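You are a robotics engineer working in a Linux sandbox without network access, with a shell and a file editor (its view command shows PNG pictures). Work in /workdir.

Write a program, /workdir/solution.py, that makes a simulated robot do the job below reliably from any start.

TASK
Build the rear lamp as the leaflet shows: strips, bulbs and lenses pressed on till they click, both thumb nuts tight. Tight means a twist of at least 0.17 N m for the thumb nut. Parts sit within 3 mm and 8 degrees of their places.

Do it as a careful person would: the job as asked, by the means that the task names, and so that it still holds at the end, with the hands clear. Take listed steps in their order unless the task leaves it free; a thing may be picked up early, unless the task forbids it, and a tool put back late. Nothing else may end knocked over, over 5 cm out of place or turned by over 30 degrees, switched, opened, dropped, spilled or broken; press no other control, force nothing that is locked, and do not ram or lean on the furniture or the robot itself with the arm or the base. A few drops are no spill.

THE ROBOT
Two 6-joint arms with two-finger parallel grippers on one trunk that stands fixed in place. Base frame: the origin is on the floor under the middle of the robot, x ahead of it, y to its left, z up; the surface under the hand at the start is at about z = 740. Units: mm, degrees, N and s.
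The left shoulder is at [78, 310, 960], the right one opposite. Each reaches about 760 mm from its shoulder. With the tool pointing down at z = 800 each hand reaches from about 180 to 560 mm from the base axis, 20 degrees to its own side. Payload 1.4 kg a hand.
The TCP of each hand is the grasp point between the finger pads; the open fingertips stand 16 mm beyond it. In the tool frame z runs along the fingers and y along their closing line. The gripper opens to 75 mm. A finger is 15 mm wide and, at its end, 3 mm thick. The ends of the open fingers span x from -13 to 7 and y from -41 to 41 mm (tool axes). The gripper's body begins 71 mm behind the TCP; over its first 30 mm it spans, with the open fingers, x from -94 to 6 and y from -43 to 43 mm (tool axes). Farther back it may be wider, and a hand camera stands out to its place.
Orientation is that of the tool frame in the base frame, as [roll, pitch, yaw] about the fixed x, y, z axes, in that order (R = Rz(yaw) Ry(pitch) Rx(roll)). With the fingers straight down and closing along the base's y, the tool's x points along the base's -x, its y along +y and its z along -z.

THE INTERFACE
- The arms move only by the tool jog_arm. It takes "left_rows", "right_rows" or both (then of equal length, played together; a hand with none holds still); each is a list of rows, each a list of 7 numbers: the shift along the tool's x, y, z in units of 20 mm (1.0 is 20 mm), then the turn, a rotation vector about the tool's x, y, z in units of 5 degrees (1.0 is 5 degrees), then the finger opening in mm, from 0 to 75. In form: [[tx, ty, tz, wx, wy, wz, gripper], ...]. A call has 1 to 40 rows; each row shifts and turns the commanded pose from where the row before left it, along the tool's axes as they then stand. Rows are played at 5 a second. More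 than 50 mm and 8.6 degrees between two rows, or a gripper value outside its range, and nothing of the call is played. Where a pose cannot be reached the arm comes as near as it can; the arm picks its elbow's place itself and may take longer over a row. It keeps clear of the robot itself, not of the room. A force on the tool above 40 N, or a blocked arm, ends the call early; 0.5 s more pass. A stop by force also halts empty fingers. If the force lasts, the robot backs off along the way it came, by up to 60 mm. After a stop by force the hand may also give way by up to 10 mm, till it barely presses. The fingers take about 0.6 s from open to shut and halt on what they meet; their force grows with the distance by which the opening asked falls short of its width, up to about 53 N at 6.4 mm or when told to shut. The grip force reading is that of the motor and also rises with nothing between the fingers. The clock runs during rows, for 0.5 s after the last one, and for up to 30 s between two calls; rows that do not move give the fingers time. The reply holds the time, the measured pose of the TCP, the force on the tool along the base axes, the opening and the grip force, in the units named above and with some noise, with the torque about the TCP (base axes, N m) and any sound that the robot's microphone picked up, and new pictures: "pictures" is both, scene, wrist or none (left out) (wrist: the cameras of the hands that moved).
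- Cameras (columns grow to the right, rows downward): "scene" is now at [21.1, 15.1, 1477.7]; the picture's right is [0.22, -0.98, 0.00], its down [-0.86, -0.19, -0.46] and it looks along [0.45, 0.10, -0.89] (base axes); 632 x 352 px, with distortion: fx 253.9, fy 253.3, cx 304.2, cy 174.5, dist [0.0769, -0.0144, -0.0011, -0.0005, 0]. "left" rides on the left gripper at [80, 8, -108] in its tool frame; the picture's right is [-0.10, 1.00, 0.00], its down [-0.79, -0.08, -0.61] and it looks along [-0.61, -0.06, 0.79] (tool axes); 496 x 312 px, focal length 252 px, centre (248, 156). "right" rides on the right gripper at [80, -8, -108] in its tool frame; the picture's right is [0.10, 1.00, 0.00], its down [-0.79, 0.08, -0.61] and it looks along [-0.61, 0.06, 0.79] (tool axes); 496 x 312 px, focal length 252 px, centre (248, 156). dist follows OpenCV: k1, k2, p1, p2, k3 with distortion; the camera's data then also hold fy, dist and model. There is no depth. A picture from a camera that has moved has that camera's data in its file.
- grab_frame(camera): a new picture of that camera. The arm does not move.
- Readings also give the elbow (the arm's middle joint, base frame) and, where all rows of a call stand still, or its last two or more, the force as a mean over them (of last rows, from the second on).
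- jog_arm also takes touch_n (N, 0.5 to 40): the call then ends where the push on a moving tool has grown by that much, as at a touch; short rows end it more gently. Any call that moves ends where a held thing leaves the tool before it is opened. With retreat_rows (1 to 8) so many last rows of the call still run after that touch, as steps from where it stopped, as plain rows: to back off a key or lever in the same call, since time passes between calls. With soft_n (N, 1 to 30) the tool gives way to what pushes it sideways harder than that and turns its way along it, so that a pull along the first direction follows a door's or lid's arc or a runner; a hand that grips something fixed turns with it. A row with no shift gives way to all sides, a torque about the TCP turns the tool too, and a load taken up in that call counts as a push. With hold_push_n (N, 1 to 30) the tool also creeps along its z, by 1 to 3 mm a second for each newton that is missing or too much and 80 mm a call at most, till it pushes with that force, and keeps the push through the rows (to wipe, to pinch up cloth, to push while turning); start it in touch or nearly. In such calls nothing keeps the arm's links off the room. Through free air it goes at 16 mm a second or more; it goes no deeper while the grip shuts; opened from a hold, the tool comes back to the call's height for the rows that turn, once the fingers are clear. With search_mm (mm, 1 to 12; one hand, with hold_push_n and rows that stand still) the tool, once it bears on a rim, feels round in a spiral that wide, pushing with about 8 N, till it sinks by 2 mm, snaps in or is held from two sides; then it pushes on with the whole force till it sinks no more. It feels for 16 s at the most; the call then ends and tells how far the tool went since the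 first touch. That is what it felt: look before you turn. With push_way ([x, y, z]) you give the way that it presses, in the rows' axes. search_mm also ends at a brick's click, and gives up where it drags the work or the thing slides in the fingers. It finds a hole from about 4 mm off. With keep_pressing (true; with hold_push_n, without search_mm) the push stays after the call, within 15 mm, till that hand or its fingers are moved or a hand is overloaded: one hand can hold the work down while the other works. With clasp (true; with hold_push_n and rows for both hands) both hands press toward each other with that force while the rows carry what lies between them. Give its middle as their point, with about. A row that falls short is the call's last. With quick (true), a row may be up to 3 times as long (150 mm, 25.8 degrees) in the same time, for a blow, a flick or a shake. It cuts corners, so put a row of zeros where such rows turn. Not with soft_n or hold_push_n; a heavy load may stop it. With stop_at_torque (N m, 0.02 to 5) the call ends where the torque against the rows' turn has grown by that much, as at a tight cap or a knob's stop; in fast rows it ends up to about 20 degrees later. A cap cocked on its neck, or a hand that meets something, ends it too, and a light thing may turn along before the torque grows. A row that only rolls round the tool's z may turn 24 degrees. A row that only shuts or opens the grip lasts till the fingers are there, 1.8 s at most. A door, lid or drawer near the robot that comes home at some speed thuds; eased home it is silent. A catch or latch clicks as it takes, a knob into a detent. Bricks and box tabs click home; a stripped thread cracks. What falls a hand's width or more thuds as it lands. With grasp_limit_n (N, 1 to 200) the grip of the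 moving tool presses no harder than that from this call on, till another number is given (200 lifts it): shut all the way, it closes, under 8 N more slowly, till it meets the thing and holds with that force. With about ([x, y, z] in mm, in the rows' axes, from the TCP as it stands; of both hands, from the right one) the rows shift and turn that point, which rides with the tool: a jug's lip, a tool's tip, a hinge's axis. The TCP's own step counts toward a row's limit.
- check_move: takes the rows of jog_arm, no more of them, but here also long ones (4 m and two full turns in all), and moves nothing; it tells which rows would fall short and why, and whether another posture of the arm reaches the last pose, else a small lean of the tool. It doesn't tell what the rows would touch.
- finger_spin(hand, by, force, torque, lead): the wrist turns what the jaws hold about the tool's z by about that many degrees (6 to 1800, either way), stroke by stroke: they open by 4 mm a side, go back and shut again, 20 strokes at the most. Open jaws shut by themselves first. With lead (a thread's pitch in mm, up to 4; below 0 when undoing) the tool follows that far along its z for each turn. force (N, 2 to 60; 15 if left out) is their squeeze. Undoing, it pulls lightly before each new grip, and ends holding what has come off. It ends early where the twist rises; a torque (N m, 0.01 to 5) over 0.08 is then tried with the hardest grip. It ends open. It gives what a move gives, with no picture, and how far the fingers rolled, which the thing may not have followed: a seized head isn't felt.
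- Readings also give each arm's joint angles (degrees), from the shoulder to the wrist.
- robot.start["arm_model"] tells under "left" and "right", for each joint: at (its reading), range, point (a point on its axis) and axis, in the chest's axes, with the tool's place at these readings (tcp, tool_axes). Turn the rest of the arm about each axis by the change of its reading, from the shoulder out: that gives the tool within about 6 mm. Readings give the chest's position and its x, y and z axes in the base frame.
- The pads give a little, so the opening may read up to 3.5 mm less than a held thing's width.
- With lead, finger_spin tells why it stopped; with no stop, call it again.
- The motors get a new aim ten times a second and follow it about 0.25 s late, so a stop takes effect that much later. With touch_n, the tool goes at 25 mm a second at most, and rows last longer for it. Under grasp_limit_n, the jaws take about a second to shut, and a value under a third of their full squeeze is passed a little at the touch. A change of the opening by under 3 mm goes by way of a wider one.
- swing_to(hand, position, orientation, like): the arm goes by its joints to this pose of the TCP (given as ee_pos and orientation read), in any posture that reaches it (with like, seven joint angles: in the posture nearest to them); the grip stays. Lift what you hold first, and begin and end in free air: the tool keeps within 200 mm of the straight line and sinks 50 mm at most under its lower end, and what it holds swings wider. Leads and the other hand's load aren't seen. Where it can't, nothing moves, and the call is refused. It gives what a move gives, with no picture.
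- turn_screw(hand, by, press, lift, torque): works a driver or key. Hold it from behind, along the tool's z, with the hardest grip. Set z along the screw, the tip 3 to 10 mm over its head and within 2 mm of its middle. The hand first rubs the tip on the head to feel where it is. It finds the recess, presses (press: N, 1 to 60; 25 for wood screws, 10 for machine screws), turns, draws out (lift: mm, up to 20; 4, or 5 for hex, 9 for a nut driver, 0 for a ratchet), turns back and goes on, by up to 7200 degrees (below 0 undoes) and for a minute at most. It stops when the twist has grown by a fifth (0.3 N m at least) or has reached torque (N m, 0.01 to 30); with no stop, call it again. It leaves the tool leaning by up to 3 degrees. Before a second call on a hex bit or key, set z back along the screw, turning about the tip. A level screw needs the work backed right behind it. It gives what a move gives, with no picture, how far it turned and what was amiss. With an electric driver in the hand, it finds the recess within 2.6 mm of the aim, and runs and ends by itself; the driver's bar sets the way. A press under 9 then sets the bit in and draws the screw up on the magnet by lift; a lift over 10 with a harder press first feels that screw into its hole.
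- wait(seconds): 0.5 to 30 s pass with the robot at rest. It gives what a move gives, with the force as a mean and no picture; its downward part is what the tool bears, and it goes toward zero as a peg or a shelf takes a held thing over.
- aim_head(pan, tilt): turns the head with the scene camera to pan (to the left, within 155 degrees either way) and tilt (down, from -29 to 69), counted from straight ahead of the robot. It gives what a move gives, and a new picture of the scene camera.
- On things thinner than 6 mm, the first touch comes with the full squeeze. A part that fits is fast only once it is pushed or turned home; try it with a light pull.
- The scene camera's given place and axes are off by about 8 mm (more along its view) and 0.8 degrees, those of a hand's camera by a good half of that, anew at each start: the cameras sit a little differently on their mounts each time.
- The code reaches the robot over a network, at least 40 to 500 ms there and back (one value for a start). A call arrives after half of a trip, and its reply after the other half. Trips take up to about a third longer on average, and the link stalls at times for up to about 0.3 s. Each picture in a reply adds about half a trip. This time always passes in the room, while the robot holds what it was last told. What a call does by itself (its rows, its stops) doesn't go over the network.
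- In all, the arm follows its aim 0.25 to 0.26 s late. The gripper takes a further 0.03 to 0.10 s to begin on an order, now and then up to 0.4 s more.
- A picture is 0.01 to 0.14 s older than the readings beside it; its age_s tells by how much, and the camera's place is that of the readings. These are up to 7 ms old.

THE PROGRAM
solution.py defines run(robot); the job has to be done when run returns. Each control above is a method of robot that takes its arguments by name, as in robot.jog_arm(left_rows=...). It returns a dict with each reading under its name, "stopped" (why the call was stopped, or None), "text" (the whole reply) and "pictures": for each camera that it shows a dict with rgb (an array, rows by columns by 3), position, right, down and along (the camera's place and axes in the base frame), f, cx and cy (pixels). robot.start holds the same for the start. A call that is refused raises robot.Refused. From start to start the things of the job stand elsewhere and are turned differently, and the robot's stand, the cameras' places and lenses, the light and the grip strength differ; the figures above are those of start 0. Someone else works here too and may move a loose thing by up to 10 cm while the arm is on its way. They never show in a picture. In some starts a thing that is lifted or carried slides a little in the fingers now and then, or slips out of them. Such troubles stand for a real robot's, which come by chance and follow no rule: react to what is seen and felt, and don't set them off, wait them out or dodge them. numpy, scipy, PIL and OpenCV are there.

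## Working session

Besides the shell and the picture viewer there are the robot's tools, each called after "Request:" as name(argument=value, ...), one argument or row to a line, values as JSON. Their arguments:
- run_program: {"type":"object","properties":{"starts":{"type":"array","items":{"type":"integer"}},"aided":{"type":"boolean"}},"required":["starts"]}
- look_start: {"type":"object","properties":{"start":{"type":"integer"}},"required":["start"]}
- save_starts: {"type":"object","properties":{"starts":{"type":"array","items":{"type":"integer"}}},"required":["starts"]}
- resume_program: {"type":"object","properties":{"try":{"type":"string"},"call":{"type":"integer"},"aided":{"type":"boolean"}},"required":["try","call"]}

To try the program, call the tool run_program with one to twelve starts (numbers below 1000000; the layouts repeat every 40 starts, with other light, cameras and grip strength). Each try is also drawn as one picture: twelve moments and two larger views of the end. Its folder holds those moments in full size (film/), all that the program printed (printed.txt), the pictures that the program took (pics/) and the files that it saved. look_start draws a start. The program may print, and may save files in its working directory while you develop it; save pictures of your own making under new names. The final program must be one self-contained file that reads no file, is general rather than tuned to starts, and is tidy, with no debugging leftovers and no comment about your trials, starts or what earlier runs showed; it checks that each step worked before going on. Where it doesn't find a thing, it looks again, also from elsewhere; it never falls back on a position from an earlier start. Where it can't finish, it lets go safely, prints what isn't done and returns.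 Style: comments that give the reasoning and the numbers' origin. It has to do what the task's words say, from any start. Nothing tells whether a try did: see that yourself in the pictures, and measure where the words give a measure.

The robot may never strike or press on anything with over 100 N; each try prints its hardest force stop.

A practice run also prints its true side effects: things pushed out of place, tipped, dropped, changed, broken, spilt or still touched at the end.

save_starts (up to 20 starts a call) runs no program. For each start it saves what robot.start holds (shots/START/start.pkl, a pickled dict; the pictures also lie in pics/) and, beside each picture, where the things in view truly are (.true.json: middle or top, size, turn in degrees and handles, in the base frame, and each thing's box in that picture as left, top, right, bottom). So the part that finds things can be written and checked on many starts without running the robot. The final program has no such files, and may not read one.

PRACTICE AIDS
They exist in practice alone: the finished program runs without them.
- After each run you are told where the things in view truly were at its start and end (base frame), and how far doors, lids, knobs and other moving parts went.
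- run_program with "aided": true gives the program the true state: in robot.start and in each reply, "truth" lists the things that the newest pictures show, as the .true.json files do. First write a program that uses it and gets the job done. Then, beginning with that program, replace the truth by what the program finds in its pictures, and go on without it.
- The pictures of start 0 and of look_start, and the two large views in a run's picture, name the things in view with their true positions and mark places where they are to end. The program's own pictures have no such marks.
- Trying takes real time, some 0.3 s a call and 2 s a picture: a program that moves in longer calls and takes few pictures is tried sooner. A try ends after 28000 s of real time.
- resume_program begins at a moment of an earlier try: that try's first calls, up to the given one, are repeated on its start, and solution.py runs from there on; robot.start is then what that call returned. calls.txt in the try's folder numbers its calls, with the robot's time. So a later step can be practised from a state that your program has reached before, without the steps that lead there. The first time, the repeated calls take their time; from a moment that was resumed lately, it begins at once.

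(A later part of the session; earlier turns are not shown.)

```bash
cd /workdir; cat src/50_world* src/55_room*
```

```text
def well_seen(camera, places, reach):
    """Whether places lie within reach of a camera, and more than 36 degrees below it."""
    ray = camera[:3, 3] - places
    return (norm(ray, axis=-1) < reach) & (ray[..., 2] > .6 * norm(ray, axis=-1))


def distance(thing, points, filled=False):
    """How far points are from a thing; filled counts its bores as solid."""
    solids = np.array(thing.shape.solids)
    solids[:, 7] -= 1e3 * filled
    return depth(points, np.tile(thing.pose, (len(solids), 1, 1)), solids).min(0)


def overlap(a, b):
    """Whether two things would take up the same room. A bulb may stand in the bezel or the rack."""
    if {a.kind, b.kind} == {"rack", "bulb"} and abs(a.pose[2, 3] - b.pose[2, 3]) > 3:
        return False
    for one, other in ((a, b), (b, a)):
        points = put(other.pose, np.vstack([skin(other), np.zeros(3)]))
        points[:, 2] = one.pose[2, 3] + 3
        if distance(one, points, one.kind != "bezel").min() < -2.5:
            return True
    return False


def hides(other, thing):
    """Whether one thing may hide another. A bulb stands out over the bezel that lies around it."""
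    return other is not thing.on and (other.kind, thing.kind) != ("bezel", "bulb")


class World:
    """The things on the table, and how pictures correct them."""
    STANDING = np.array([15, 15, .3, .15, .15, 6])     # a thing just found: it stands on the table

    def __init__(self):
        self.filter = Filter()
        self.things = []
        self.table = self.leaflet = self.housing = None
        self.last_seen = {}     # where a part of each sort went missing

    def add(self, kind, colour, T):
        thing = Thing(kind, colour, T)
        self.filter.add(thing, self.STANDING)
        self.things.append(thing)
        return thing

    def develop(self, view, eye):
        """Works out a new picture's colour classes."""
        view.eye = eye
        if self.table:
            patches = [put(self.table.T, grid((x, x + 100), (y, y + 100), [0]) * .97)
                       for x in range(-650, 650, 100) for y in range(-350, 350, 100)]
        else:       # most of what lies in front of the left arm is table
            patches = [grid((220, 550), (-100, 600), [TABLE])]
        bare = np.zeros_like(view.free)
        view.paint(bare, [put(inv(eye.camera(view)), patch) for patch in patches], 1, 0)
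        eye.tone = view.find_tints(bare * self.unhidden(view, None, [self.leaflet]) > 0, eye.tone)

    def unhidden(self, view, thing, others=None):
        """The pixels that neither the gripper nor another thing takes up."""
        free = view.free.copy()
        camera = inv(view.eye.camera(view))
        for other in self.things if others is None else others:
            if other and other is not thing and (not thing or hides(other, thing)):
                view.paint(free, [put(camera @ other.pose, lump) for lump in other.shape.lumps], 0, 1)
        free[:2] = free[-2:] = free[:, :2] = free[:, -2:] = 0
        return free

    def search(self, view, shape, T, radius, spacing, turns, free):
        """Where near pose T the colours fit a shape best: score, pose. Round shapes have no turns."""
        steps = np.arange(-(radius // spacing), radius // spacing + 1) * spacing
        shifts = grid(steps, steps, [0])
        shifts = shifts[norm(shifts, axis=1) <= radius]
        yaws = [None] if turns is None else [np.full(len(shifts), heading(T[:3, 0]) + turn) for turn in turns]
        scores = np.array([view.match(shape, view.eye.camera(view), T[:3, 3] + shifts, yaw, free) for yaw in yaws])
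        turns = np.array([0] if turns is None else turns)
        near = abs(turns - turns[scores.max(1).argmax()]) < 20
        turn, shift = np.nonzero((scores > scores.max() - .02) & near[:, None])     # the middle of the peak
        return scores.max(), shifted(T, shifts[shift].mean(0)) @ spin(turns[turn].mean())

    def link(self, view, thing):
        """A thing's pose in the camera's frame, the unknowns it depends on, and how it does."""
        eye = view.eye
        if thing.on is eye:
            return inv(eye.mount) @ thing.T, thing.slots, np.eye(6)
        T = thing.pose
        M = inv(eye.camera(view)) @ T
        slots = [eye.slots, thing.slots]
        A = [slopes(lambda d: gap(M, inv(eye.camera(view, d)) @ T), len(eye.slots)), np.eye(6)]
        if thing.on is self.housing:
            slots.append(self.housing.slots)
            A.append(slopes(lambda d: gap(thing.T, step(d) @ thing.T), 6))
        return M, np.concatenate(slots), np.hstack(A)

    def doubt(self, view, thing):
        """By how much a thing may lie off where a picture is expected to show it."""
        return np.sqrt(np.diag(self.filter.spread(*self.link(view, thing)[1:])))

    def measure(self, view, thing, M, prior, free, start):
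        """Fits a thing's outline: the step to it, its covariance, and the share found (0 if it can't be)."""
        x, near = np.zeros(6), prior
        if start is not None:
            x = gap(thing.pose, start)
            near = np.linalg.inv(np.linalg.inv(prior) + np.diag([.1, .1, .1, 0, 0, .2]))
        further, rest = view.sweep(thing.shape, M @ step(x), near, free)
        reaches = [*np.round(np.clip(2.5 * rest, 3, 14) * .68 ** np.arange(5)).clip(2), 2]
        x, posterior, share, count = view.fit(thing.shape, M, prior, free, reaches, start=x + further,
                                              worth=60 if thing.kind in ("housing", "bezel") else 20)
        surprise = np.sqrt(x @ np.linalg.solve(prior, x))
        trace("observe", view, thing, x, share, count, surprise)
        return x, posterior, share * (surprise < 7)

    def observe(self, view, thing, free, start=None, least=.55, moved=None):
        """Corrects the filter by a thing's outline, if at least this share of it is found.

        start is a pose near which the colours have shown it. moved is the covariance of a move
        that it may have made; that is only believed if the outline fits clearly better so.
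        """
        M, slots, A = self.link(view, thing)
        prior = self.filter.spread(slots, A) + np.diag(np.square([.1, .1, .1, .05, .05, .05]))
        x, posterior, share = self.measure(view, thing, M, prior, free, start)
        if moved is not None and share < .85:
            other = self.measure(view, thing, M, prior + moved, free, start)
            if other[2] > max(share + .15, least):
                (x, posterior, share), prior = other, prior + moved
                self.filter.loosen(thing.slots, moved)
        if share >= least:
            self.filter.update(slots, A, prior, x, posterior)
        return share >= least

    def recognise(self, view, kind, colour, T, radius, swing, free, strict=1.):
        """Looks for a part near pose T by its colours, then by its outline.

        Returns the pose if both fit well enough, else None, and the colours' share of enough.
        """
        shape, (tints, edges) = SHAPES[kind, colour], EVIDENT[kind, colour][1:]
        turns = None if kind in ROUND else np.arange(-swing, swing + 1, 1.5)
        score, T = self.search(view, shape, T, radius, 1.5, turns, free)
        if score < strict * tints:
            return None, score / tints
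        M, prior = inv(view.eye.camera(view)) @ T, np.diag(np.square([3, 3, 2, .3, .3, 2]))
        x, _, share, _ = view.fit(shape, M, prior, free, (4, 3, 2, 2), start=view.sweep(shape, M, prior, free)[0])
        trace("recognise", kind, colour, T[:2, 3], score, share)
        return T @ step(x) if share > strict * edges else None, score / tints

    def shown(self, view, shape, T, free):
        """The share of a shape that a picture shows, from near enough and steeply enough above."""
        camera = view.eye.camera(view)
        at = view.pixels(put(inv(camera) @ T, np.vstack([points for points, _ in shape.probes])))
        return (view.sample(free, at) > 0).mean() * well_seen(camera, T[:3, 3], view.eye.RANGE)

    def verify(self, view, thing):
        """Checks that a loose thing is where it was; one that is plainly gone is forgotten."""
        free = self.unhidden(view, thing)
        shown = self.shown(view, thing.shape, thing.T, free)
        if shown < .3:
            return False
        doubt = self.doubt(view, thing)
        T, score = self.recognise(view, thing.kind, thing.colour, thing.T, min(3 * doubt[:2].max() + 3, 30),
                                  1.5 * round(min(2 * doubt[5], 9)), free, .85)
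        found = T is not None and self.observe(view, thing, free, T, least=.4)
        if found:
            thing.belief = min(thing.belief + 1, 4)
        elif shown > .6 or score < .4:
            thing.belief -= 4 if score < .6 and thing.kind != "rack" else .5    # the rack is table-coloured
        if thing.belief <= 0:
            trace("forget", str(thing), thing.T[:2, 3], shown, score)
            self.lose(thing)
        return found

    def lose(self, thing):
        self.things.remove(thing)
        self.last_seen[thing.kind, thing.colour] = (*thing.pose[:2, 3], TABLE)

    def loose(self):
        return [thing for thing in self.things if (thing.kind, thing.colour) in EVIDENT and not thing.on]

    def count(self, kind, colour):
        return sum((thing.kind, thing.colour) == (kind, colour) for thing in self.things)

    def discover(self, view, kind, colour):
        """Finds more parts of one sort. Each takes the place of smaller ones, as they may be bits of it."""
        shape, camera, sorts = SHAPES[kind, colour], view.eye.camera(view), list(EVIDENT)
        smaller = [thing for thing in self.loose() if sorts.index((thing.kind, thing.colour)) > sorts.index((kind, colour))]
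        free = self.unhidden(view, None, [thing for thing in self.things if thing not in smaller
                                          and (thing.kind, kind) != ("bezel", "bulb")])
        spacing = 3 if kind in ROUND else 6
        places = put(self.table.T, grid(*(np.arange(-half, half, spacing) for half in TABLE_HALF), [0]))
        places = places[well_seen(camera, places, view.eye.RANGE)]
        # Only where a few of a shape's own points show the right colours is the whole of it tried.
        points, weights = shape.probes[0]
        tint = free * sum(weight * view.tints[name] for name, weight in weights.items())
        tint = cv2.dilate(tint, np.ones((9, 9))) if kind == "cup" else tint
        places = places[view.sample(tint, view.pixels(put(inv(camera), places + points[:, 2].mean() * UP))) > .3]
        for rack in self.things:
            if (rack.kind, kind) == ("rack", "bulb"):
                places[:, 2] += 6 * (distance(rack, places + 3 * UP) < 0)
        yaws = [0] if kind in ROUND else np.arange(0, 180, 10 if kind == "strip" else 5)
        scores = np.array([view.match(shape, camera, places, None if kind in ROUND else np.full(len(places), yaw), free)
                           for yaw in yaws]) if len(places) else np.zeros((1, 0))
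        best = scores.max(0)
        while best.max(initial=0) > .8 * EVIDENT[kind, colour][1]:
            guess = Thing(kind, colour, pose(places[best.argmax()], (0, 0, yaws[scores[:, best.argmax()].argmax()])))
            best[distance(guess, places + 3 * UP, True) < (9 if kind in ROUND else 30)] = 0
            if self.shown(view, shape, guess.T, free) < .65:
                continue
            guess.T = self.recognise(view, kind, colour, guess.T, 6, 7.5, free)[0]
            if guess.T is None:
                continue
            in_the_way = [thing for thing in self.things if thing is not self.table and overlap(thing, guess)]
            if all(thing in smaller for thing in in_the_way):
                self.things = [thing for thing in self.things if thing not in in_the_way]
                thing = self.add(kind, colour, pose((*guess.T[:2, 3], round((guess.T[2, 3] - TABLE) / 6) * 6 + TABLE),
                                                    (0, 0, heading(guess.T[:3, 0]))))
                thing.belief = 1
                self.observe(view, thing, free, least=.4)
                trace("discover", str(thing), thing.T[:3, 3], [str(t) for t in in_the_way])

    def locate(self, view):
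        """Takes in the housing; if it isn't where it was, it is sought within 11 cm."""
        housing = self.housing
        free = self.unhidden(view, housing)
        if self.observe(view, housing, free):
            return True
        free = self.unhidden(view, housing, [thing for thing in self.things if thing.on is not housing])
        if self.shown(view, housing.shape, housing.T, free) < .25:
            return False
        score, T = self.search(view, housing.shape, housing.T, 110, 6, range(-30, 31, 5), free)
        score, T = self.search(view, housing.shape, T, 8, 2, range(-4, 5), free)
        before, housing.T = housing.T, T
        M, prior = self.link(view, housing)[0], np.diag(np.square([4, 4, 2, .3, .3, 2]))
        free = self.unhidden(view, housing)
        x, _, share, count = view.fit(housing.shape, M, prior, free, (5, 3, 2, 2), 60,
                                      start=view.sweep(housing.shape, M, prior, free)[0])
        trace("relocate", score, share, count, gap(before, T @ step(x)))
        if score < .5 or share < .75 or count < 40:
            housing.T = before
            return False
        housing.T = pose((*(T @ step(x))[:2, 3], before[2, 3]), (0, 0, heading((T @ step(x))[:3, 0])))
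        self.filter.loosen(housing.slots, np.diag(np.square([4, 4, 0, 0, 0, 2])))
        return self.observe(view, housing, free)

    def scan(self, view, thorough=False):
        """Takes in all that a picture shows of the housing and the loose things; returns those seen."""
        self.locate(view)
        seen = [thing for thing in sorted(self.loose(), key=lambda thing: -thing.belief) if self.verify(view, thing)]
        for (kind, colour), (number, _, _) in EVIDENT.items():
            if thorough or self.count(kind, colour) < number:
                self.discover(view, kind, colour)
        return seen


# ---------------------------------------------------------------- keeping clear

def depth(points, frames, solids):
    """Distance from each point to each solid, which stands in its own frame: (solid, point)."""
    local = (points - frames[:, None, :3, 3]) @ frames[:, :3, :3] - solids[:, None, :3]
    out = abs(local) - solids[:, None, 3:6]
    flat = norm(np.maximum(out[..., :2], 0), axis=2) + np.minimum(out[..., :2].max(2), 0)
    side = np.maximum(flat - solids[:, 6:7], solids[:, 7:8] - flat)
    return np.hypot(np.maximum(side, 0), np.maximum(out[..., 2], 0)) + np.minimum(np.maximum(side, out[..., 2]), 0)


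def balls(points, radius):
    return np.c_[points, np.full(len(points), radius)]


def gripper_balls(opening):
    """Balls that cover the fingers, the gripper's body, the wrist and the camera (tool frame)."""
    finger = []
    for z, far, thickness in ((16, -4.4, 2.6), (9, -10.6, 3.8), (1.5, -17.3, 5.1), (-12, -29.6, 7.4),
                              (-25, -41.5, 13), (-40, -52, 19)):
        finger += [(x, opening / 2 + y, z) for x in (6.5, 0, far / 2) for y in (0, thickness)]
        finger.append((far, opening / 2 + 1, z))
    side = np.vstack([balls(finger, 0), balls(grid((-48, -27, -6), [opening / 2 + 13], [-64]), 16),
                      balls(grid((-78, -44, -10), (12, 36), [-87]), 20)])
    return np.vstack([side, side * (1, -1, 1, 1), balls([(-44, 0, -120), (-44, 0, -160)], 40),
                      balls([(25, 0, -104), (55, 0, -112)], 16), balls(grid([87], (-18, 0, 18), [-118]), 12),
                      balls(grid([70], (-12, 12), [-124]), 18)])


def link_balls(frames):
    """Balls that cover forearm and upper arm."""
    shoulder_joint, elbow, wrist, centre = (f[:3, 3] for f in frames[:4])
    return balls([centre, *np.linspace(wrist, elbow, 6), *np.linspace(elbow, shoulder_joint, 6)[1:3]], 52)


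def skin(thing):
    """Points on a thing's outside, in its own frame."""
    return np.vstack([circle(radius, z + h * side, 8, (x, y)) if radius else
                      grid(x + a * np.linspace(-1, 1, 5), (y - b, y + b), [z + h * side])
                      for x, y, z, a, b, h, radius, _ in thing.shape.solids for side in (-1, 1)])


class Room:
    """The obstacles for one arm, as things stand."""

    def __init__(self, world, arm, but=(), alone=False):
        self.arm = arm
        placed = [(thing.pose, s) for thing in sorted(world.things, key=lambda t: t is not world.table)
                  if thing.on is not arm and thing not in but for s in thing.shape.solids]
        placed.append((np.eye(4), solid(PLATE[:, 2].min() - 12, PLATE[:, 2].max(), PLATE.max(0)[:2])))
        placed.append((np.eye(4), solid(TABLE + 60, PLATE[:, 2].max(), (110, 300))))    # what bears the plate
        placed.append((np.eye(4), solid(TABLE, 1500, radius=60)))       # the head's mast
        for x, y, z, r in arm.other.balls(arm.other.aim(arm.other.home) if alone else arm.other.q):
            if r > 20:
                placed.append((np.eye(4), solid(z - r, z + r, radius=r + 10, at=(x, y))))
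        self.frames, self.solids = (np.array(column) for column in zip(*placed))
        self.foot = np.eye(4)[None], np.array([solid(TABLE, 1010, radius=62, at=shoulder(arm.sign)[:2])])

    def clearance(self, q, opening=None, empty=False):
        """The least distance from the arm at these joint readings, with its load, to anything."""
        body = self.arm.balls(q, opening, empty)
        hand = body[9:]
        return min((depth(body[:, :3], self.frames, self.solids) - body[:, 3]).min(),
                   (depth(hand[:, :3], *self.foot) - hand[:, 3]).min())

    def lifted(self, T, height, pull):
        """Joint readings for a pose raised to a height, and drawn in by pull or as far as need be."""
        inwards = along(heading(shoulder(self.arm.sign) - T[:3, 3]))
        return self.arm.aim(self.arm.near(shifted(T, inwards * pull + UP * max(height - T[2, 3], 0))))

    def route(self, goal, opening, margin=18):
        """Joint readings that lead to the goal: straight if that is clear, else over the top."""
        arm, best = self.arm, (-np.inf, None)
        start = arm.q
        margin = min(margin, *(self.clearance(q, opening) - 2 for q in (start, goal)))
        detours = [None] + [(h, pull) for pull in (0, 70, -70, 160) for h in (830, 860, 900, 950, 1020, 1100)]
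        for detour in detours:
            vias = [self.lifted(arm.true(q), *detour) for q in (start, goal)] if detour else []
            stops = [start, *vias, goal]
            path = [q for a, b in zip(stops, stops[1:]) for q in between(arm.sign, a, b, 15, 5)]
            least = np.inf
            for q in path:
                least = min(least, self.clearance(q, opening))
                if least < best[0]:
                    break
            if least >= margin:
                return stops[1:]
            best = max(best, (least, stops[1:]), key=lambda b: b[0])
        if best[0] < min(margin, 4):
            raise Trouble("no clear way for the arm")
        return best[1]
```

```bash
cd /workdir; cat src/60_arm* src/65_planning*
```

```text
# ---------------------------------------------------------------- the arms

class Trouble(Exception):
    """A step didn't work out."""


def between(sign, a, b, mm, degrees):
    """Joint angles from a (left out) to b, so that the tool moves by no more than this each time."""
    count = 1
    while True:
        path = np.linspace(a, b, count + 1)
        poses = [forward(sign, q) for q in path]
        steps = np.array([gap(A, B) for A, B in zip(poses, poses[1:])])
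        over = max(norm(steps[:, :3], axis=1).max() / mm, norm(steps[:, 3:], axis=1).max() / degrees)
        if over <= 1:
            return list(path[1:])
        count = max(count + 1, int(count * over))


class Link:
    """The robot and its latest reply."""

    def __init__(self, robot):
        self.robot, self.reply = robot, robot.start
        self.clicks = self.pops = 0

    def call(self, name, **arguments):
        try:
            self.reply = getattr(self.robot, name)(**arguments)
        except self.robot.Refused as refusal:
            raise Trouble(f"the robot refused a call: {refusal}") from refusal
        self.clicks += self.reply["text"].count("snap")
        self.pops += self.reply["text"].count("pop")
        return self.reply


class Arm(Hand):
    """Moves one arm. Poses are true ones; joint angles are as they read."""

    def __init__(self, name, link, world):
        super().__init__(name)
        self.link, self.world = link, world
        self.other = self.held = None
        self.home = self.polar(85, 220, 980) if self.sign > 0 else self.polar(0, 260, 1190, 0, 60)
        self.asked = 75.            # the opening last asked for
        self.sent = self.last_look = self.q     # sent: the joint readings last commanded
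        world.filter.add(self, self.SIGMAS)

    def reading(self, what):
        return self.link.reply[f"{self.name}_{what}"]

    @property
    def q(self):
        roll, pitch, yaw = self.reading("orientation")
        return joints(self.sign, pose(self.reading("ee_pos"),
                                      rot((0, 0, yaw)) @ rot((0, pitch, 0)) @ rot((roll, 0, 0))))

    @property
    def pose(self):
        return self.true(self.q)

    @property
    def opening(self):
        return self.reading("opening")

    @property
    def push(self):
        """How hard the tool bears down; to be read after rows that stand still."""
        return self.link.reply.get(f"{self.name}_mean force", self.reading("force"))[2]

    def polar(self, azimuth, radius, z, turn=0, tilt=0):
        """A tool pose given from the arm's foot."""
        return tool_pose((*(shoulder(self.sign) + radius * along(azimuth))[:2], z), azimuth + turn, tilt)

    def near(self, T):
        """A pose, drawn in towards the arm's foot or pushed out as far as is needed to reach it."""
        inwards = along(heading(shoulder(self.sign) - T[:3, 3]))
        for by in sorted(range(-200, 200, 4), key=abs):
            if self.slack(shifted(T, by * inwards)) > 1:
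                return shifted(T, by * inwards)
        return T

    def balls(self, q, opening=None, empty=False):
        """Balls that cover the arm and what it holds."""
        hand = gripper_balls(self.opening if opening is None else opening)
        if self.held and not empty:
            hand = np.vstack([hand, balls(put(self.held.T, skin(self.held)), 0)])
        T = self.true(q)
        hand[:, :3] = put(T, hand[:, :3])
        return np.vstack([link_balls(chain(self.sign, joints(self.sign, T))), hand])

    def play(self, path, opening=None, still=0, look=False, touching=False, **how):
        """Moves through joint readings, a row each. Returns whether nothing cut that short."""
        self.asked = self.asked if opening is None else float(np.clip(opening, 0, 75))
        stops = [self.sent, *path]
        poses = [forward(self.sign, q) for q in stops]
        steps = [gap(A, B) for A, B in zip(poses, poses[1:])] + [np.zeros(6)] * max(still, look)
        rows = [[*map(float, x / (20, 20, 20, 5, 5, 5)), self.asked] for x in steps]
        for first in range(0, len(rows), 40):
            shown = {"pictures": "wrist"} if look and first + 40 >= len(rows) else {}
            reply = self.link.call("jog_arm", **{f"{self.name}_rows": rows[first:first + 40]}, **shown, **how)
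            cut_short = reply["stopped"] or "out of reach" in reply["text"]
            if cut_short:
                self.sent = self.q
            if self.held and not self.asked:
                self.check_grip(cut_short)
            if cut_short:
                return False
        self.sent = stops[-1]
        if path and not touching:
            # Rows are relative, and the command can't be read. In free air the tool rests
            # within about 1 mm of it, so the readings keep its estimate from drifting.
            off = norm(gap(poses[-1], forward(self.sign, self.q))[:3])
            self.sent = self.sent + (self.q - self.sent) * np.clip(off / 3 - .3, .3, .9)
        return True

    def check_grip(self, wait):
        """Notices a part that has slipped out: the fingers have shut further."""
        if wait:
            self.link.call("wait", seconds=.6)
        if self.opening < KINDS[self.held.kind].width - 6:
            part, self.sent = self.held, self.q
            self.world.lose(part)
            self.held = None
            raise Trouble(f"the {part} slipped out of the fingers")

    def line(self, T, opening=None, mm=20, degrees=6, **how):
        """Moves the tool straight to a pose."""
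        start = self.true(self.sent)
        x = gap(start, T)
        count = int(max(norm(x[:3]) / mm, norm(x[3:]) / degrees)) + 1
        return self.play([self.aim(start @ step(x * (i + 1) / count)) for i in range(count)], opening, **how)

    def travel(self, T, opening=None, look=False):
        """Moves to a pose through free air."""
        wide = self.opening if self.held or opening is None else max(opening, self.opening)
        stops = [self.sent, *Room(self.world, self).route(self.aim(T), wide)]
        mm = 30 if self.held else 45
        path = [q for a, b in zip(stops, stops[1:]) for q in between(self.sign, a, b, mm, 8)]
        if not self.play(path, opening, look=look):
            raise Trouble(f"the {self.name} arm was stopped on its way")

    def view(self):
        """The picture of the latest reply, or a new one."""
        if self.name not in self.link.reply["pictures"]:
            self.play([], look=True)
        view = View(self.link.reply["pictures"][self.name])
        view.joints, view.opening = self.q, self.opening
        fingers = finger_shape(view.opening, self.mount[:3, 3])
        view.inner = np.pad(view.free[2:-2, 2:-2], 2)   # the fingers hide nothing that lies between them
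        view.paint(view.free, [put(inv(self.mount), lump) for lump in fingers.lumps], 0, 2)
        view.paint(view.inner, [put(inv(self.mount), fingers.lumps[-1])], 0, 2)
        other = [PLATE, *arm_lumps(self.other.sign, self.other.q)]
        view.paint(view.free, [put(inv(self.camera(view)), lump) for lump in other], 0, 4)
        # The play of a joint is new once it has moved by a few degrees.
        keep = .95 * np.exp(-abs(view.joints - self.last_look) / 4)
        self.world.filter.fade(self.slots[15:], self.PLAY, keep)
        self.error[15:] *= keep
        self.last_look = view.joints
        self.world.develop(view, self)
        return view


# ---------------------------------------------------------------- how to hold a part

PINCH = pose((0, 0, 10))        # the spot between the pads that holds a part: 6 mm from their tips
NIP = pose((3, 0, 14))          # the farthest spot that still holds a part which lies on the table


class Kind:
    """How a kind of part is handled.

    It is width wide at the points where it is pinched with squeeze, and top high; the
    fingertips stay above foot. On its way to its seat it is free of everything while it is
    more than clear above it, and it has found its way in once it is lower than caught. There
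    it is pushed with up to firm, which is about twice what it takes to make it click.
    """

    def __init__(self, width, points, top, foot, squeeze, clear, caught, firm=6, clicks=False, tilt=0):
        self.width, self.points, self.top, self.foot, self.squeeze = width, points, top, foot, squeeze
        self.clear, self.caught, self.firm, self.clicks, self.tilt = clear, caught, firm, clicks, tilt
        self.open = min(width + 14, 75)
        self.wide = 75 if width == 24 else self.open

    def hold(self, point, turn, tilt):
        """The tool's pose in the part's frame."""
        T = tool_pose(point, turn, tilt) @ inv(PINCH)
        return raised(T, max(self.foot - put(T, FINGER[2:5])[:, 2].min(), 0))

    def nip(self, short, turn, tilt):
        """A hold at full stretch, short of the part's middle, and as low as the hand's camera allows."""
        T = tool_pose((*(-short * along(turn))[:2], 0), turn, tilt) @ inv(NIP)
        body = gripper_balls(0)
        T = raised(T, 2.5 - (put(T, body[:, :3])[:, 2] - body[:, 3]).min())
        return raised(T, max(self.top - 14 - (T @ NIP)[2, 3], 0))

    def straddle(self, hold):
        """How far the fingers have to draw back till they are clear of the part."""
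        return min((self.top + 4 - put(hold, (0, 0, 16))[2]) / max(-hold[2, 2], .1), self.width / 2 + 16)


KINDS = {"strip": Kind(24, [(0, 0, 11.5)], 14, 8, 50, clear=4.5, caught=2.5, firm=9, clicks=True),
         "cup": Kind(43, [(0, 0, 10.5)], 15, 3, 30, clear=9.6, caught=4),
         # From a slanting grip the hand's camera sees the bulb's blade.
         "bulb": Kind(17.3, [(0, 0, 25.5)], 34, 17, 40, clear=10, caught=4, firm=12, clicks=True, tilt=30),
         "lens": Kind(52, [(0, 0, 27)], 40, 6, 45, clear=17, caught=6, firm=26, clicks=True),
         "bezel": Kind(64, [(-37, 0, 8.5), (37, 0, 8.5)], 9, 2.5, 50, clear=37, caught=4, firm=8),
         "nut": Kind(22.5, [(0, 0, 11.5)], 15, 5, 25, clear=8, caught=3, firm=5)}


def backed(T, by):
    """A tool pose drawn back along the fingers."""
    return T @ pose((0, 0, -by))


def alike(part, T):
    """The poses in which a part looks and fits as it does at T."""
    if part.round:
        return [T @ spin(turn) for turn in range(0, 360, 15)]
    return [T, T @ spin(180)]


def stretch(points, arm):
    """How far points lie from the middle of an arm's reach."""
    return abs(norm((points - shoulder(arm.sign))[..., :2], axis=-1) - 350)


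class Planner:
    """Chooses arm and grip for a part, and a spot to regrip it at if one grip won't do."""

    def __init__(self, world, arms, part, but=()):
        self.world, self.arms, self.part, self.kind = world, arms, part, KINDS[part.kind]
        self.rooms = {arm: Room(world, arm, [part, *but], alone=True) for arm in arms}
        self.seatings = {}
        room = self.rooms[arms[0]]
        self.around = room.frames[1:], room.solids[1:]      # all but the table top

    def effort(self, arm, T, hold, opening, rise, margin=1):
        """How awkward it is to hold the part at T, to raise it, and to draw the fingers back.

        It is inf if that can't be done.
        """
        tool = T @ hold
        poses = [tool, backed(tool, self.kind.straddle(hold)), raised(tool, rise)]
        slack = least = np.inf
        for T in poses:
            slack = min(slack, arm.slack(T))
            if slack < 1.5 + margin:
                return np.inf
        for T in [*poses, arm.near(backed(tool, 50))]:
            least = min(least, self.rooms[arm].clearance(arm.aim(T), opening, empty=True))
            if least < margin:
                return np.inf
        return abs(arm.aim(tool)[5]) / 90 + 8 / slack + 1 / np.clip(least, .5, 4)

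    def grips(self):
        """The tool's possible poses in the part's frame."""
        kind = self.kind
        turns = {"strip": (0, 180), "bezel": (-36, -18, 0, 18, 36, 144, 162, 180, 198, 216)}.get(
            self.part.kind, range(0, 360, 15))
        return [kind.hold(point, turn, tilt) for tilt in ((20, 30, 40, 47) if kind.tilt else (0, 10, 20, 30, 40, 47))
                for point in kind.points for turn in turns]

    def distrust(self, arm, hold):
        """A grip counts as worse the more it slants, and the more it is like one that has failed."""
        return abs(180 - lean(hold) - self.kind.tilt) / 20 + sum(
            1 + 3 * (norm(gap(hold, failed)[3:]) < 25) for name, failed in self.part.failures if name == arm.name)

    def holds(self, T):
        """Ways to take the part where it lies at T: (effort, arm, hold), the best first."""
        ways = [(self.effort(arm, T, hold, self.kind.open, 5) + self.distrust(arm, hold), arm, hold)
                for hold in self.grips() for arm in self.arms]
        return sorted((way for way in ways if way[0] < np.inf), key=lambda way: way[0])

    def placing(self, arm, hold, poses, rise, margin=1):
        """Of several poses, the one that the part is best brought to in this grip: effort, pose."""
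        return min(((self.effort(arm, T, hold, self.kind.width + 8, rise, margin), T) for T in poses),
                   key=lambda way: way[0], default=(np.inf, None))

    def seating(self, arm, hold, seat):
        """The effort of bringing the part to its seat in a grip."""
        # For a round part the turn of the grip makes no difference.
        key = arm, round(lean(hold)) if self.part.round else hold.tobytes()
        if key not in self.seatings:
            effort = self.placing(arm, hold, alike(self.part, seat), self.kind.clear + 5)[0]
            self.seatings[key] = effort + abs(180 - lean(hold) - self.kind.tilt) / 20
        return self.seatings[key]

    def direct(self, T, seat):
        """The best grip that takes the part from T to its seat: (effort, arm, hold).

        None if there is none, or only one so awkward at the seat that it is better to regrip.
        """
        easiest = min(self.seating(arm, hold, seat) for hold in self.grips() for arm in self.arms)
        ways = [(effort + self.seating(arm, hold, seat), arm, hold) for effort, arm, hold in self.holds(T)
                if self.seating(arm, hold, seat) < easiest + 1.7]
        return min(ways, key=lambda way: way[0], default=None)

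    def leeway(self, T, brink=-15):
        """How far the part, lying at T, is from other things, and from a line brink beyond the table's edge."""
        outline = put(T, skin(self.part))
        edge = (TABLE_HALF - abs(put(inv(self.world.table.T), outline)[:, :2])).min()
        return min(depth(outline, *self.around).min(), edge + brink)

    def spots(self, seat):
        """Free poses on the table, place by place; first where both the part and its seat are handy."""
        places = grid(range(240, 660, 25), range(-400, 750, 25), [TABLE])
        free = depth(places + 3 * UP, *self.around).min(0) - self.kind.width / 2
        here = self.part.pose
        giver, taker = (min(self.arms, key=lambda arm: stretch(T[:3, 3], arm)) for T in (here, seat))
        cost = (np.maximum(stretch(places, giver), stretch(places, taker)) - 2 * np.minimum(free, 45)
                + .1 * norm(places - here[:3, 3], axis=1))
        for place in places[free > 14][cost[free > 14].argsort()]:
            poses = [pose(place, (0, 0, turn)) for turn in range(0, 360, 15)]
            yield [T for T in poses if self.leeway(T) > 10]

    def relay(self, ways, seat, suits):
        """A grip out of ways, and a pose on the table that it leads to and that suits."""
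        tries = 40
        for poses, _ in zip(self.spots(seat), range(80)):
            for _, arm, hold in ways[:4]:
                efforts = [self.effort(arm, T, hold, self.kind.width + 8, 20) for T in poses]
                for i in np.argsort(efforts)[:1 if self.part.round else 4]:
                    if efforts[i] < np.inf and (tries := tries - 1) > 0 and suits(poses[i]):
                        return arm, hold, poses[i]
        raise Trouble(f"no place found to set the {self.part} down")

    def slides(self, arm):
        """Grips that are only good for sliding the part: doubt, hold, and the part's pose once they shut.

        A round part is nipped at full stretch. The bezel is taken by any ring, from any side.
        A strip is taken askew; the jaws turn it square to themselves.
        """
        kind, T = self.kind, self.part.pose
        if self.part.kind in ROUND:
            outwards = heading(T[:3, 3] - shoulder(arm.sign)) - heading(T[:3, 0])
            for share, aside, tilt in grid((-.05, .05, .12, .19), (0, -10, 10, -25, 25), range(42, 68, 2)):
                hold = kind.nip(share * kind.width, outwards + aside, tilt)
                if (hold @ NIP)[2, 3] < kind.top - 2.5 - .1 * kind.top * (kind.top > 20):
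                    yield 15 * share + (hold @ NIP)[2, 3] / kind.top, hold, T
            return
        strip = self.part.kind == "strip"
        for u, skew, tilt in grid((0, -20, 20) if strip else (-37, 37, -111, 111),
                                  (0, -20, 20, -40, 40) + (-56, 56) * strip, (0, 10, 20, 30, 40, 47, 52)):
            turned = pose((u, 0, 0), (0, 0, skew)) @ pose((-u, 0, 0))
            for turn in (0, 180):
                hold = turned @ kind.hold((u, 0, kind.points[0][2]), turn, tilt)
                fingers = put(T @ hold, gripper_balls(75)[:, :3])
                if distance(self.part, fingers).min() > 2.5:
                    yield abs(u) / 100 + abs(skew) / 40 + tilt / 40, hold, T @ turned if strip else T

    def drag(self):
        """A way to slide the part to where it can be picked up: arm, hold, the pose in it, the goal. Or None."""
        T, kind = self.part.pose, self.kind
        ways = [(doubt + self.effort(arm, T, hold, kind.wide, 3, .5) + self.distrust(arm, hold) / 3, arm, hold, gripped)
                for arm in self.arms for doubt, hold, gripped in self.slides(arm)]
        shifts = [far * along(way) for far in (10, 30, 60, 90, 130) for way in range(0, 360, 20)]
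        tries = 25
        for effort, arm, hold, gripped in sorted(ways, key=lambda way: way[0])[:12]:
            if effort == np.inf or min(self.leeway(T @ step(gap(T, gripped) * i / 4), 20) for i in range(5)) < 0:
                continue
            held = inv(gripped) @ T @ hold
            for shift in sorted(shifts, key=lambda shift: stretch(T[:3, 3] + shift, arm) + .4 * norm(shift)):
                path = [shifted(gripped, shift * share) for share in np.linspace(1, 0, int(norm(shift) / 12) + 2)[:-1]]
                if (all(self.leeway(P, 0) > min(6, self.leeway(gripped, 0) - 1) for P in path)
                        and all(self.effort(arm, P, held, kind.width + 8, 3, .5) < np.inf for P in path)
                        and (tries := tries - 1) > 0 and len(self.holds(path[0])) > self.part.round):
                    return arm, hold, gripped, path[0]
        return None
```

```bash
cd /workdir; cat src/70_handling* src/72_nuts*
```

```text
# ---------------------------------------------------------------- handling parts

FLEX = .15      # mm by which a newton bends the arm without showing in its readings


def seen_from(T, frame, sigmas):
    """The covariance of a pose T that errs by these amounts along and about the axes of frame."""
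    A = slopes(lambda d: gap(T, frame @ step(d) @ inv(frame) @ T), 6)
    return A @ np.diag(np.square(sigmas)) @ A.T


class Handling:
    def rest(self, thing, on, T, covariance):
        thing.on, thing.T = on, T
        self.world.filter.fade(thing.slots, np.zeros(6))
        self.world.filter.loosen(thing.slots, covariance)

    def look(self, arm, part):
        """Takes in a picture: the housing, which tells where the hand is, then the part. Returns if it showed."""
        view, world = arm.view(), self.world
        world.locate(view)
        if part.on is not arm:
            return world.observe(view, part, world.unhidden(view, part), least=.45,
                                 moved=np.diag(np.square([4, 4, 5, 6, 6, 4])))
        sliding = seen_from(part.T, PINCH, [1, .1, 1, .2, 2.5, 1])      # all that the pads leave free
        world.filter.loosen(part.slots, .3 ** 2 * sliding)
        return world.observe(view, part, view.inner, least=.45, moved=4 ** 2 * sliding)

    def take_turn(self, arm):
        if norm(arm.other.q - arm.other.aim(arm.other.home)) > 10:
            arm.other.travel(arm.other.home)

    def watch(self, arm, part, hold, opening):
        """Looks at a part on the way to it: someone may have moved it, or put something beside it."""
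        world, view, before = self.world, arm.view(), part.pose
        seen = part in world.scan(view)
        if part in world.things and not seen:   # from low down only its outline can be judged
            seen = world.observe(view, part, world.unhidden(view, part), least=.45)
        if part not in world.things or apart(before, part.pose) > 15:
            raise Trouble(f"the {part} isn't where it was")
        if Planner(world, [arm], part).effort(arm, part.pose, hold, opening, 3, -1) == np.inf:
            raise Trouble(f"the fingers have no room at the {part}")
        return seen

    def grasp(self, arm, part, hold, opening, squeeze):
        """Shuts the fingers on a part; hold is the tool's pose in the part's frame."""
        kind, tool = KINDS[part.kind], part.pose @ hold
        part.failures.append((arm.name, hold))      # till it has worked
        self.take_turn(arm)
        looks = [backed(hold, 60), backed(hold, kind.straddle(hold) + 4)]
        if lean(hold) < 148:    # from a slanting hand the camera doesn't look down
            above = tool_pose(tool[:3, 3] + 140 * UP - 50 * along(heading(tool[:3, 2])), heading(tool[:3, 2]), 15)
            looks.insert(0, inv(part.pose) @ above)
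        seen = []
        for T in looks:
            (arm.line if T is looks[-1] else arm.travel)(arm.near(part.pose @ T), opening, look=True)
            seen.append(self.watch(arm, part, hold, opening))
        if not any(seen[-2:]):
            part.belief -= 1
            raise Trouble(f"the {part} doesn't show clearly")
        arm.line(part.pose @ hold, mm=8, still=2)
        trace("at grip", gap(part.pose @ hold, arm.pose))
        if norm(gap(part.pose @ hold, arm.pose)[:3]) > 4:
            raise Trouble(f"the fingers don't get to the {part}")
        arm.play([], 0, still=2, grasp_limit_n=squeeze)
        if abs(arm.opening - kind.width + 1) > 4.5:
            self.world.filter.loosen(part.slots, np.diag([25, 25, 0, 0, 0, 25]))
            raise Trouble(f"the fingers missed the {part}")
        part.failures.pop()

    def carry(self, arm, part, T, hold):
        """Counts a part, which lay at T as the jaws shut, as being in the hand."""
        T = inv(arm.pose) @ T
        T[1, 3] -= put(T @ hold, PINCH[:3, 3])[1]       # the jaws centre it
        arm.held = part
        self.rest(part, arm, T, seen_from(T, PINCH, [1.5, .3, 1.8, .3, 1, 2]))

    def pick(self, arm, part, hold):
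        kind = KINDS[part.kind]
        self.grasp(arm, part, hold, kind.open, kind.squeeze)
        self.carry(arm, part, part.pose, hold)
        tool = raised(arm.pose, 13)     # straight up first: a bulb may stand in the rack
        arm.line(arm.near(tool), mm=7)
        arm.line(arm.near(backed(raised(tool, 10), 12)), mm=12)

    def drag(self, arm, part, hold, gripped, goal):
        """Slides a part along the table, barely lifted. The jaws turn it to the pose gripped as they shut."""
        kind, start = KINDS[part.kind], part.pose
        self.grasp(arm, part, hold, kind.wide, min(kind.squeeze, 25))
        self.carry(arm, part, part.pose @ inv(start) @ gripped, inv(gripped) @ start @ hold)
        goal = shifted(part.pose, (goal - gripped)[:3, 3] * (1, 1, 0))
        arm.line(raised(part.pose, 2) @ inv(part.T))
        arm.line(raised(goal, 2) @ inv(part.T), mm=8, still=2)
        self.land(arm, goal, 2, 5)

    def let_go(self, arm, on, T, sigmas):
        """Opens the fingers a little, so that they brush nothing, and draws them back."""
        part = arm.held
        kind, tool = KINDS[part.kind], arm.pose
        straddle = kind.straddle(inv(part.T))
        arm.play([], kind.width + 8, still=3)
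        arm.held = None
        self.rest(part, on, T, np.diag(np.square(sigmas)))
        arm.line(backed(tool, straddle), mm=10)
        arm.line(arm.near(backed(tool, 50)), look=True)
        return self.look(arm, part)

    def height(self, arm, T):
        """How high the held part is above pose T."""
        return arm.held.pose[2, 3] - T[2, 3] + FLEX * arm.push

    def lower(self, arm, T, height, caught, firm):
        """Lowers the held part towards pose T from this height above it, feeling its way.

        The arm is a spring of about 2 N/mm, so short steps keep the push small. It ends at
        a click, or at a push of firm; of 5 N only, while the part is higher than caught.
        """
        part, clicks, lead = arm.held, self.link.clicks, np.zeros(3)
        while True:
            height -= 4
            if height > caught - 4:     # friction leaves the tool a little beside its command
                lead[:2] = np.clip(lead[:2] + .5 * (T - part.pose)[:2, 3], -2, 2)
            arm.line(shifted(T, lead + height * UP) @ inv(part.T), mm=2.1, still=3, touching=True)
            trace("lower", height, gap(T, part.pose), arm.push)
            limit = firm if self.height(arm, T) < caught else 5
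            if self.link.clicks > clicks or arm.push > limit or height < -8 - firm / 1.5:
                return

    def ease(self, arm):
        """Takes the push off, where the tool is."""
        arm.play([arm.aim(raised(arm.pose, .3))], still=1, touching=True)

    def land(self, arm, T, height, doubt):
        """Stands the held part on the table at T, from this height above it, and lets go."""
        part = arm.held
        self.lower(arm, T, height, 4, 3)
        self.ease(arm)
        here = pose((*part.pose[:2, 3], T[2, 3]), (0, 0, heading(part.pose[:3, 0])))
        part.shape = SHAPES[part.kind, part.colour]
        self.let_go(arm, None, here, [doubt, doubt, .3, .15, .15, 1.5 * doubt])

    def set_down(self, arm, T):
        part = arm.held
        arm.travel(raised(T, 20) @ inv(part.T), look=True)
        self.look(arm, part)
        arm.line(raised(T, 3) @ inv(part.T), mm=8, still=3)
        self.land(arm, T, 3, 2)

    def find_blade(self, arm):
        """Holds a bulb over the dark housing, and finds which way its blade points."""
        world, bulb = self.world, arm.held
        spot = world.housing.T @ pose((0, FRAMES[0][1] + 6, DECK + 14))
        spots = [spot @ pose((u, 0, z), (0, 0, turn)) for u, z in ((0, 0), (-100, 14), (100, 14)) for turn in range(0, 360, 15)]
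        planner = Planner(world, [arm], bulb)
        T = min(spots, key=lambda T: planner.effort(arm, T, inv(bulb.T), 25, 0) + apart(T, spot) / 50)
        arm.travel(T @ inv(bulb.T), look=True)
        view = arm.view()
        world.locate(view)
        bulb.shape, bulb.round = SHAPES["bladed", bulb.colour], False
        world.filter.loosen(bulb.slots, np.diag([0, 0, 0, 0, 0, 25]))
        M, slots, A = world.link(view, bulb)
        prior = world.filter.spread(slots, A)
        fits = {turn: view.fit(bulb.shape, M @ spin(turn), prior, view.inner, (3, 2, 2), least=3)
                for turn in range(0, 180, 10)}
        turn = max(fits, key=lambda turn: fits[turn][2])
        trace("blade", turn, np.array([f[2] for f in fits.values()]), fits[turn][0])
        bulb.T = bulb.T @ spin(turn + fits[turn][0][5])
        world.filter.turn(bulb.slots, spin(turn))
        return world.observe(view, bulb, view.inner)

    def feel(self, arm, push):
        """Has the hand feel round for the way in, and push on."""
        if arm.play([], still=3, touching=True, hold_push_n=push, search_mm=4,
                    push_way=(-arm.pose[2, :3]).tolist()):
            arm.sent = arm.aim(raised(arm.pose, -arm.push / 2))     # the command is left below the tool

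    def regrip(self, arm, higher):
        part, T = arm.held, arm.held.pose
        self.ease(arm)
        arm.play([], KINDS[part.kind].width + 6, still=2, touching=True)
        arm.line(raised(arm.pose, higher), touching=True)
        arm.play([], 0, still=2, touching=True)
        part.T = inv(arm.pose) @ T

    def press(self, arm, T):
        """Puts the held part into its seat at T, from just above it. Returns whether it is in."""
        part, clicks = arm.held, self.link.clicks
        kind = KINDS[part.kind]

        def done():
            return self.link.clicks > clicks if kind.clicks else self.height(arm, T) < kind.caught

        self.lower(arm, T, kind.clear + 2, kind.caught, kind.firm)
        if not done():
            self.feel(arm, kind.firm)
            trace("felt", gap(T, part.pose), arm.push, done())
        if not done() and part.kind == "strip" and put(inv(T) @ arm.pose, (0, 0, 16))[2] + FLEX * arm.push < 7.5:
            self.regrip(arm, 3.5)       # the fingertips may stand on the frame
            self.lower(arm, T, part.pose[2, 3] - T[2, 3], 9, kind.firm)
        return done()

    def insert(self, arm, seat):
        """Brings the held part to its seat, given in the housing's frame, and lets go of it."""
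        part, housing = arm.held, self.world.housing
        kind = KINDS[part.kind]
        arm.travel(arm.near(raised(housing.T @ seat, max(kind.clear, 20) + 22) @ inv(part.T)), look=True)
        self.look(arm, part)
        for twist in (0, 0, 5, -5, 10, -10) if part.kind == "bulb" else (0, 0, 0, 0):
            arm.line(raised(housing.T @ seat @ spin(twist), kind.clear + 5) @ inv(part.T), mm=10, look=True)
            self.look(arm, part)
            compare(self, part, seat)
            target = housing.T @ seat @ spin(twist)
            arm.line(raised(target, kind.clear + 2) @ inv(part.T), still=3)
            done = self.press(arm, target)
            self.ease(arm)
            # Pushing may shift the housing, and the part in the fingers.
            self.world.filter.loosen(housing.slots, np.diag(np.square([.5, .5, 0, 0, 0, .15])))
            if done:
                self.let_go(arm, housing, seat, [.5, .5, .3, .3, .3, 1])
                trace("seated", gap(seat, part.T))
                return
            self.world.filter.loosen(part.slots, seen_from(part.T, PINCH, [1, .1, 1.5, .2, 3, 1]))
            arm.line(raised(arm.pose, kind.clear + 5 - self.height(arm, target)), mm=6, touching=True)
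        part.failures.append((arm.name, inv(part.T)))
        raise Trouble(f"the {part} doesn't go in")

    def uncover(self, part):
        """Gets a part that no grip can lift within reach: by sliding it, or by clearing away what is in the way."""
        world = self.world
        way = Planner(world, self.arms, part).drag()
        if way:
            trace("plan", str(part), way[0].name, "drag", 180 - lean(way[1]), part.pose[:3, 3], way[3][:3, 3])
            return self.drag(way[0], part, *way[1:])
        others = [thing for thing in world.loose() if thing is not part and thing.kind in KINDS]
        others = sorted(others, key=lambda thing: distance(thing, part.pose[None, :3, 3])[0])[:5]
        for count in range(1, len(others) + 1):
            planner = Planner(world, self.arms, part, others[:count])
            if planner.holds(part.pose) or planner.drag():
                other = others[count - 1]
                planner = Planner(world, self.arms, other)
                arm, hold, T = planner.relay(planner.holds(other.pose), world.housing.T,
                                             lambda T: apart(T, part.pose) > 200)
                trace("plan", str(other), arm.name, "aside", other.pose[:3, 3], T[:3, 3])
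                self.pick(arm, other, hold)
                return self.set_down(arm, T)
        raise Trouble(f"the {part} is out of the hands' reach")

    def bring(self, part, seat):
        """Gets a part into a hand that can take it to its seat; returns the arm and the seat's best turn."""
        world = self.world
        for _ in range(7):
            planner, goal = Planner(world, self.arms, part), world.housing.T @ seat
            ways = planner.holds(part.pose)
            if not ways:
                self.uncover(part)
                continue
            way = planner.direct(part.pose, goal)
            arm, hold = way[1:] if way else planner.relay(ways, goal, lambda T: planner.direct(T, goal))[:2]
            trace("plan", str(part), arm.name, "direct" if way else "relay", 180 - lean(hold), part.pose[:3, 3])
            self.pick(arm, part, hold)
            if way and part.kind == "bulb":
                self.find_blade(arm)
            planner = Planner(world, self.arms, part)
            effort, T = planner.placing(arm, inv(part.T), alike(part, goal), planner.kind.clear + 5, -1)
            if effort < np.inf and (way or part.kind != "bulb"):
                return arm, inv(world.housing.T) @ T
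            self.set_down(arm, planner.relay([(0, arm, inv(part.T))], goal, lambda T: planner.direct(T, goal))[2])
        raise Trouble(f"no grip on the {part} suits its seat")


# ---------------------------------------------------------------- tightening
# A nut runs down freely for about six turns; then its twist grows by 0.01 N m a degree.

TWIST = .25     # N m: safely over the 0.17 asked for, and about what the housing stands without sliding


class Tightening:
    def stroke(self, nut, seat):
        """The arm and the holds, 8 degrees apart, of the longest clockwise stroke on a nut."""
        kind, planner = KINDS["nut"], Planner(self.world, self.arms, nut)
        best = 0, None, []
        for arm in self.arms:
            for tilt in (0, 10, 20, 30, 40):
                holds = [kind.hold(kind.points[0], turn, tilt) for turn in range(360, 0, -8)]
                free = [planner.effort(arm, self.world.housing.T @ seat, hold, kind.width + 8, 0) < np.inf
                        for hold in holds]
                for first in np.flatnonzero(free):
                    length = (2 * free)[first:].index(False)
                    if length - tilt / 5 > best[0]:
                        best = length - tilt / 5, arm, (2 * holds)[first:first + length]
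        if len(best[2]) < 6:
            raise Trouble("no hand has room to turn the nut")
        return best[1:]

    def twist(self, arm):
        """The torque against a clockwise turn; single readings scatter by 0.025 N m."""
        readings = [arm.reading("wrist_torque")[2]]
        return np.mean(readings + [self.link.call("wait", seconds=.5)[f"{arm.name}_wrist_torque"][2]])

    def run_down(self, arm, nut, seat, holds):
        """Turns a nut till it resists. Returns the torque that the arm reads while the nut runs freely."""
        kind, idle = KINDS["nut"], [.04]
        path = [arm.aim(self.world.housing.T @ seat @ hold) for hold in holds]
        for _ in range(9 * 45 // len(path)):
            arm.play([], 0, still=2, grasp_limit_n=15)      # a light grip slips before the thread suffers
            if abs(arm.opening - kind.width) > 4:
                raise Trouble("the fingers missed the nut on its stud")
            free = arm.play(path[1:], touching=True, stop_at_torque=.08)
            idle += [arm.reading("wrist_torque")[2]] * free
            arm.play([], kind.width + 8, still=2, touching=True)
            arm.play(path[np.argmin([abs(q[5] - arm.q[5]) for q in path])::-1])
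            if not free:
                return np.median(idle)
        raise Trouble("the nut turns without end")

    def pull_up(self, arm, seat, holds, idle):
        """Turns a nut on in small steps. Returns whether it has reached the twist."""
        path = [arm.aim(self.world.housing.T @ seat @ hold) for hold in holds[:10]]
        arm.play([], 0, still=2, grasp_limit_n=45)
        twists = [0]
        for q in (q for a, b in zip(path, path[1:]) for q in np.linspace(a, b, 4)[1:]):
            arm.play([q], still=2, touching=True)
            twists.append(self.twist(arm) - idle)
            trace("twist", twists[-1])
            if min(twists[-2:]) > TWIST - .05 and sum(twists[-2:]) > 2 * TWIST:
                break
        self.ease(arm)
        arm.play([], KINDS["nut"].width + 8, still=3, touching=True)
        return sum(twists[-2:]) > 2 * TWIST

    def tighten(self, nut, seat, fully):
        """Screws down a nut that sits on its stud, till it resists or fully; seat is where it is to end."""
        kind, housing = KINDS["nut"], self.world.housing
        arm, holds = self.stroke(nut, seat)
        trace("stroke", arm.name, len(holds), 180 - lean(holds[0]))
        self.take_turn(arm)
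        for _ in range(4):
            arm.travel(arm.near(backed(housing.T @ seat @ holds[0], 40)), kind.width + 8, look=True)
            self.look(arm, nut)
            arm.line(housing.T @ seat @ holds[0], mm=8, still=2)
            try:
                if nut not in self.idle:
                    self.idle[nut] = self.run_down(arm, nut, seat, holds)
                    trace("run down", self.idle[nut])
                tight = not fully or self.pull_up(arm, seat, holds, self.idle[nut])
            finally:
                arm.play([], kind.width + 8, still=2, touching=True)
                arm.line(arm.near(backed(arm.pose, 45)), mm=10, look=True)
            # The twist may have turned the housing a little.
            self.world.filter.loosen(housing.slots, np.diag(np.square([2, 3, 0, 0, 0, 1])))
            self.rest(nut, housing, seat, np.diag(np.square([.5, .5, 3, .3, .3, 1])))
            self.look(arm, nut)
            trace("nut", tight, gap(seat, nut.T))
            if tight:
                return
        raise Trouble("the nut doesn't get tight")
```

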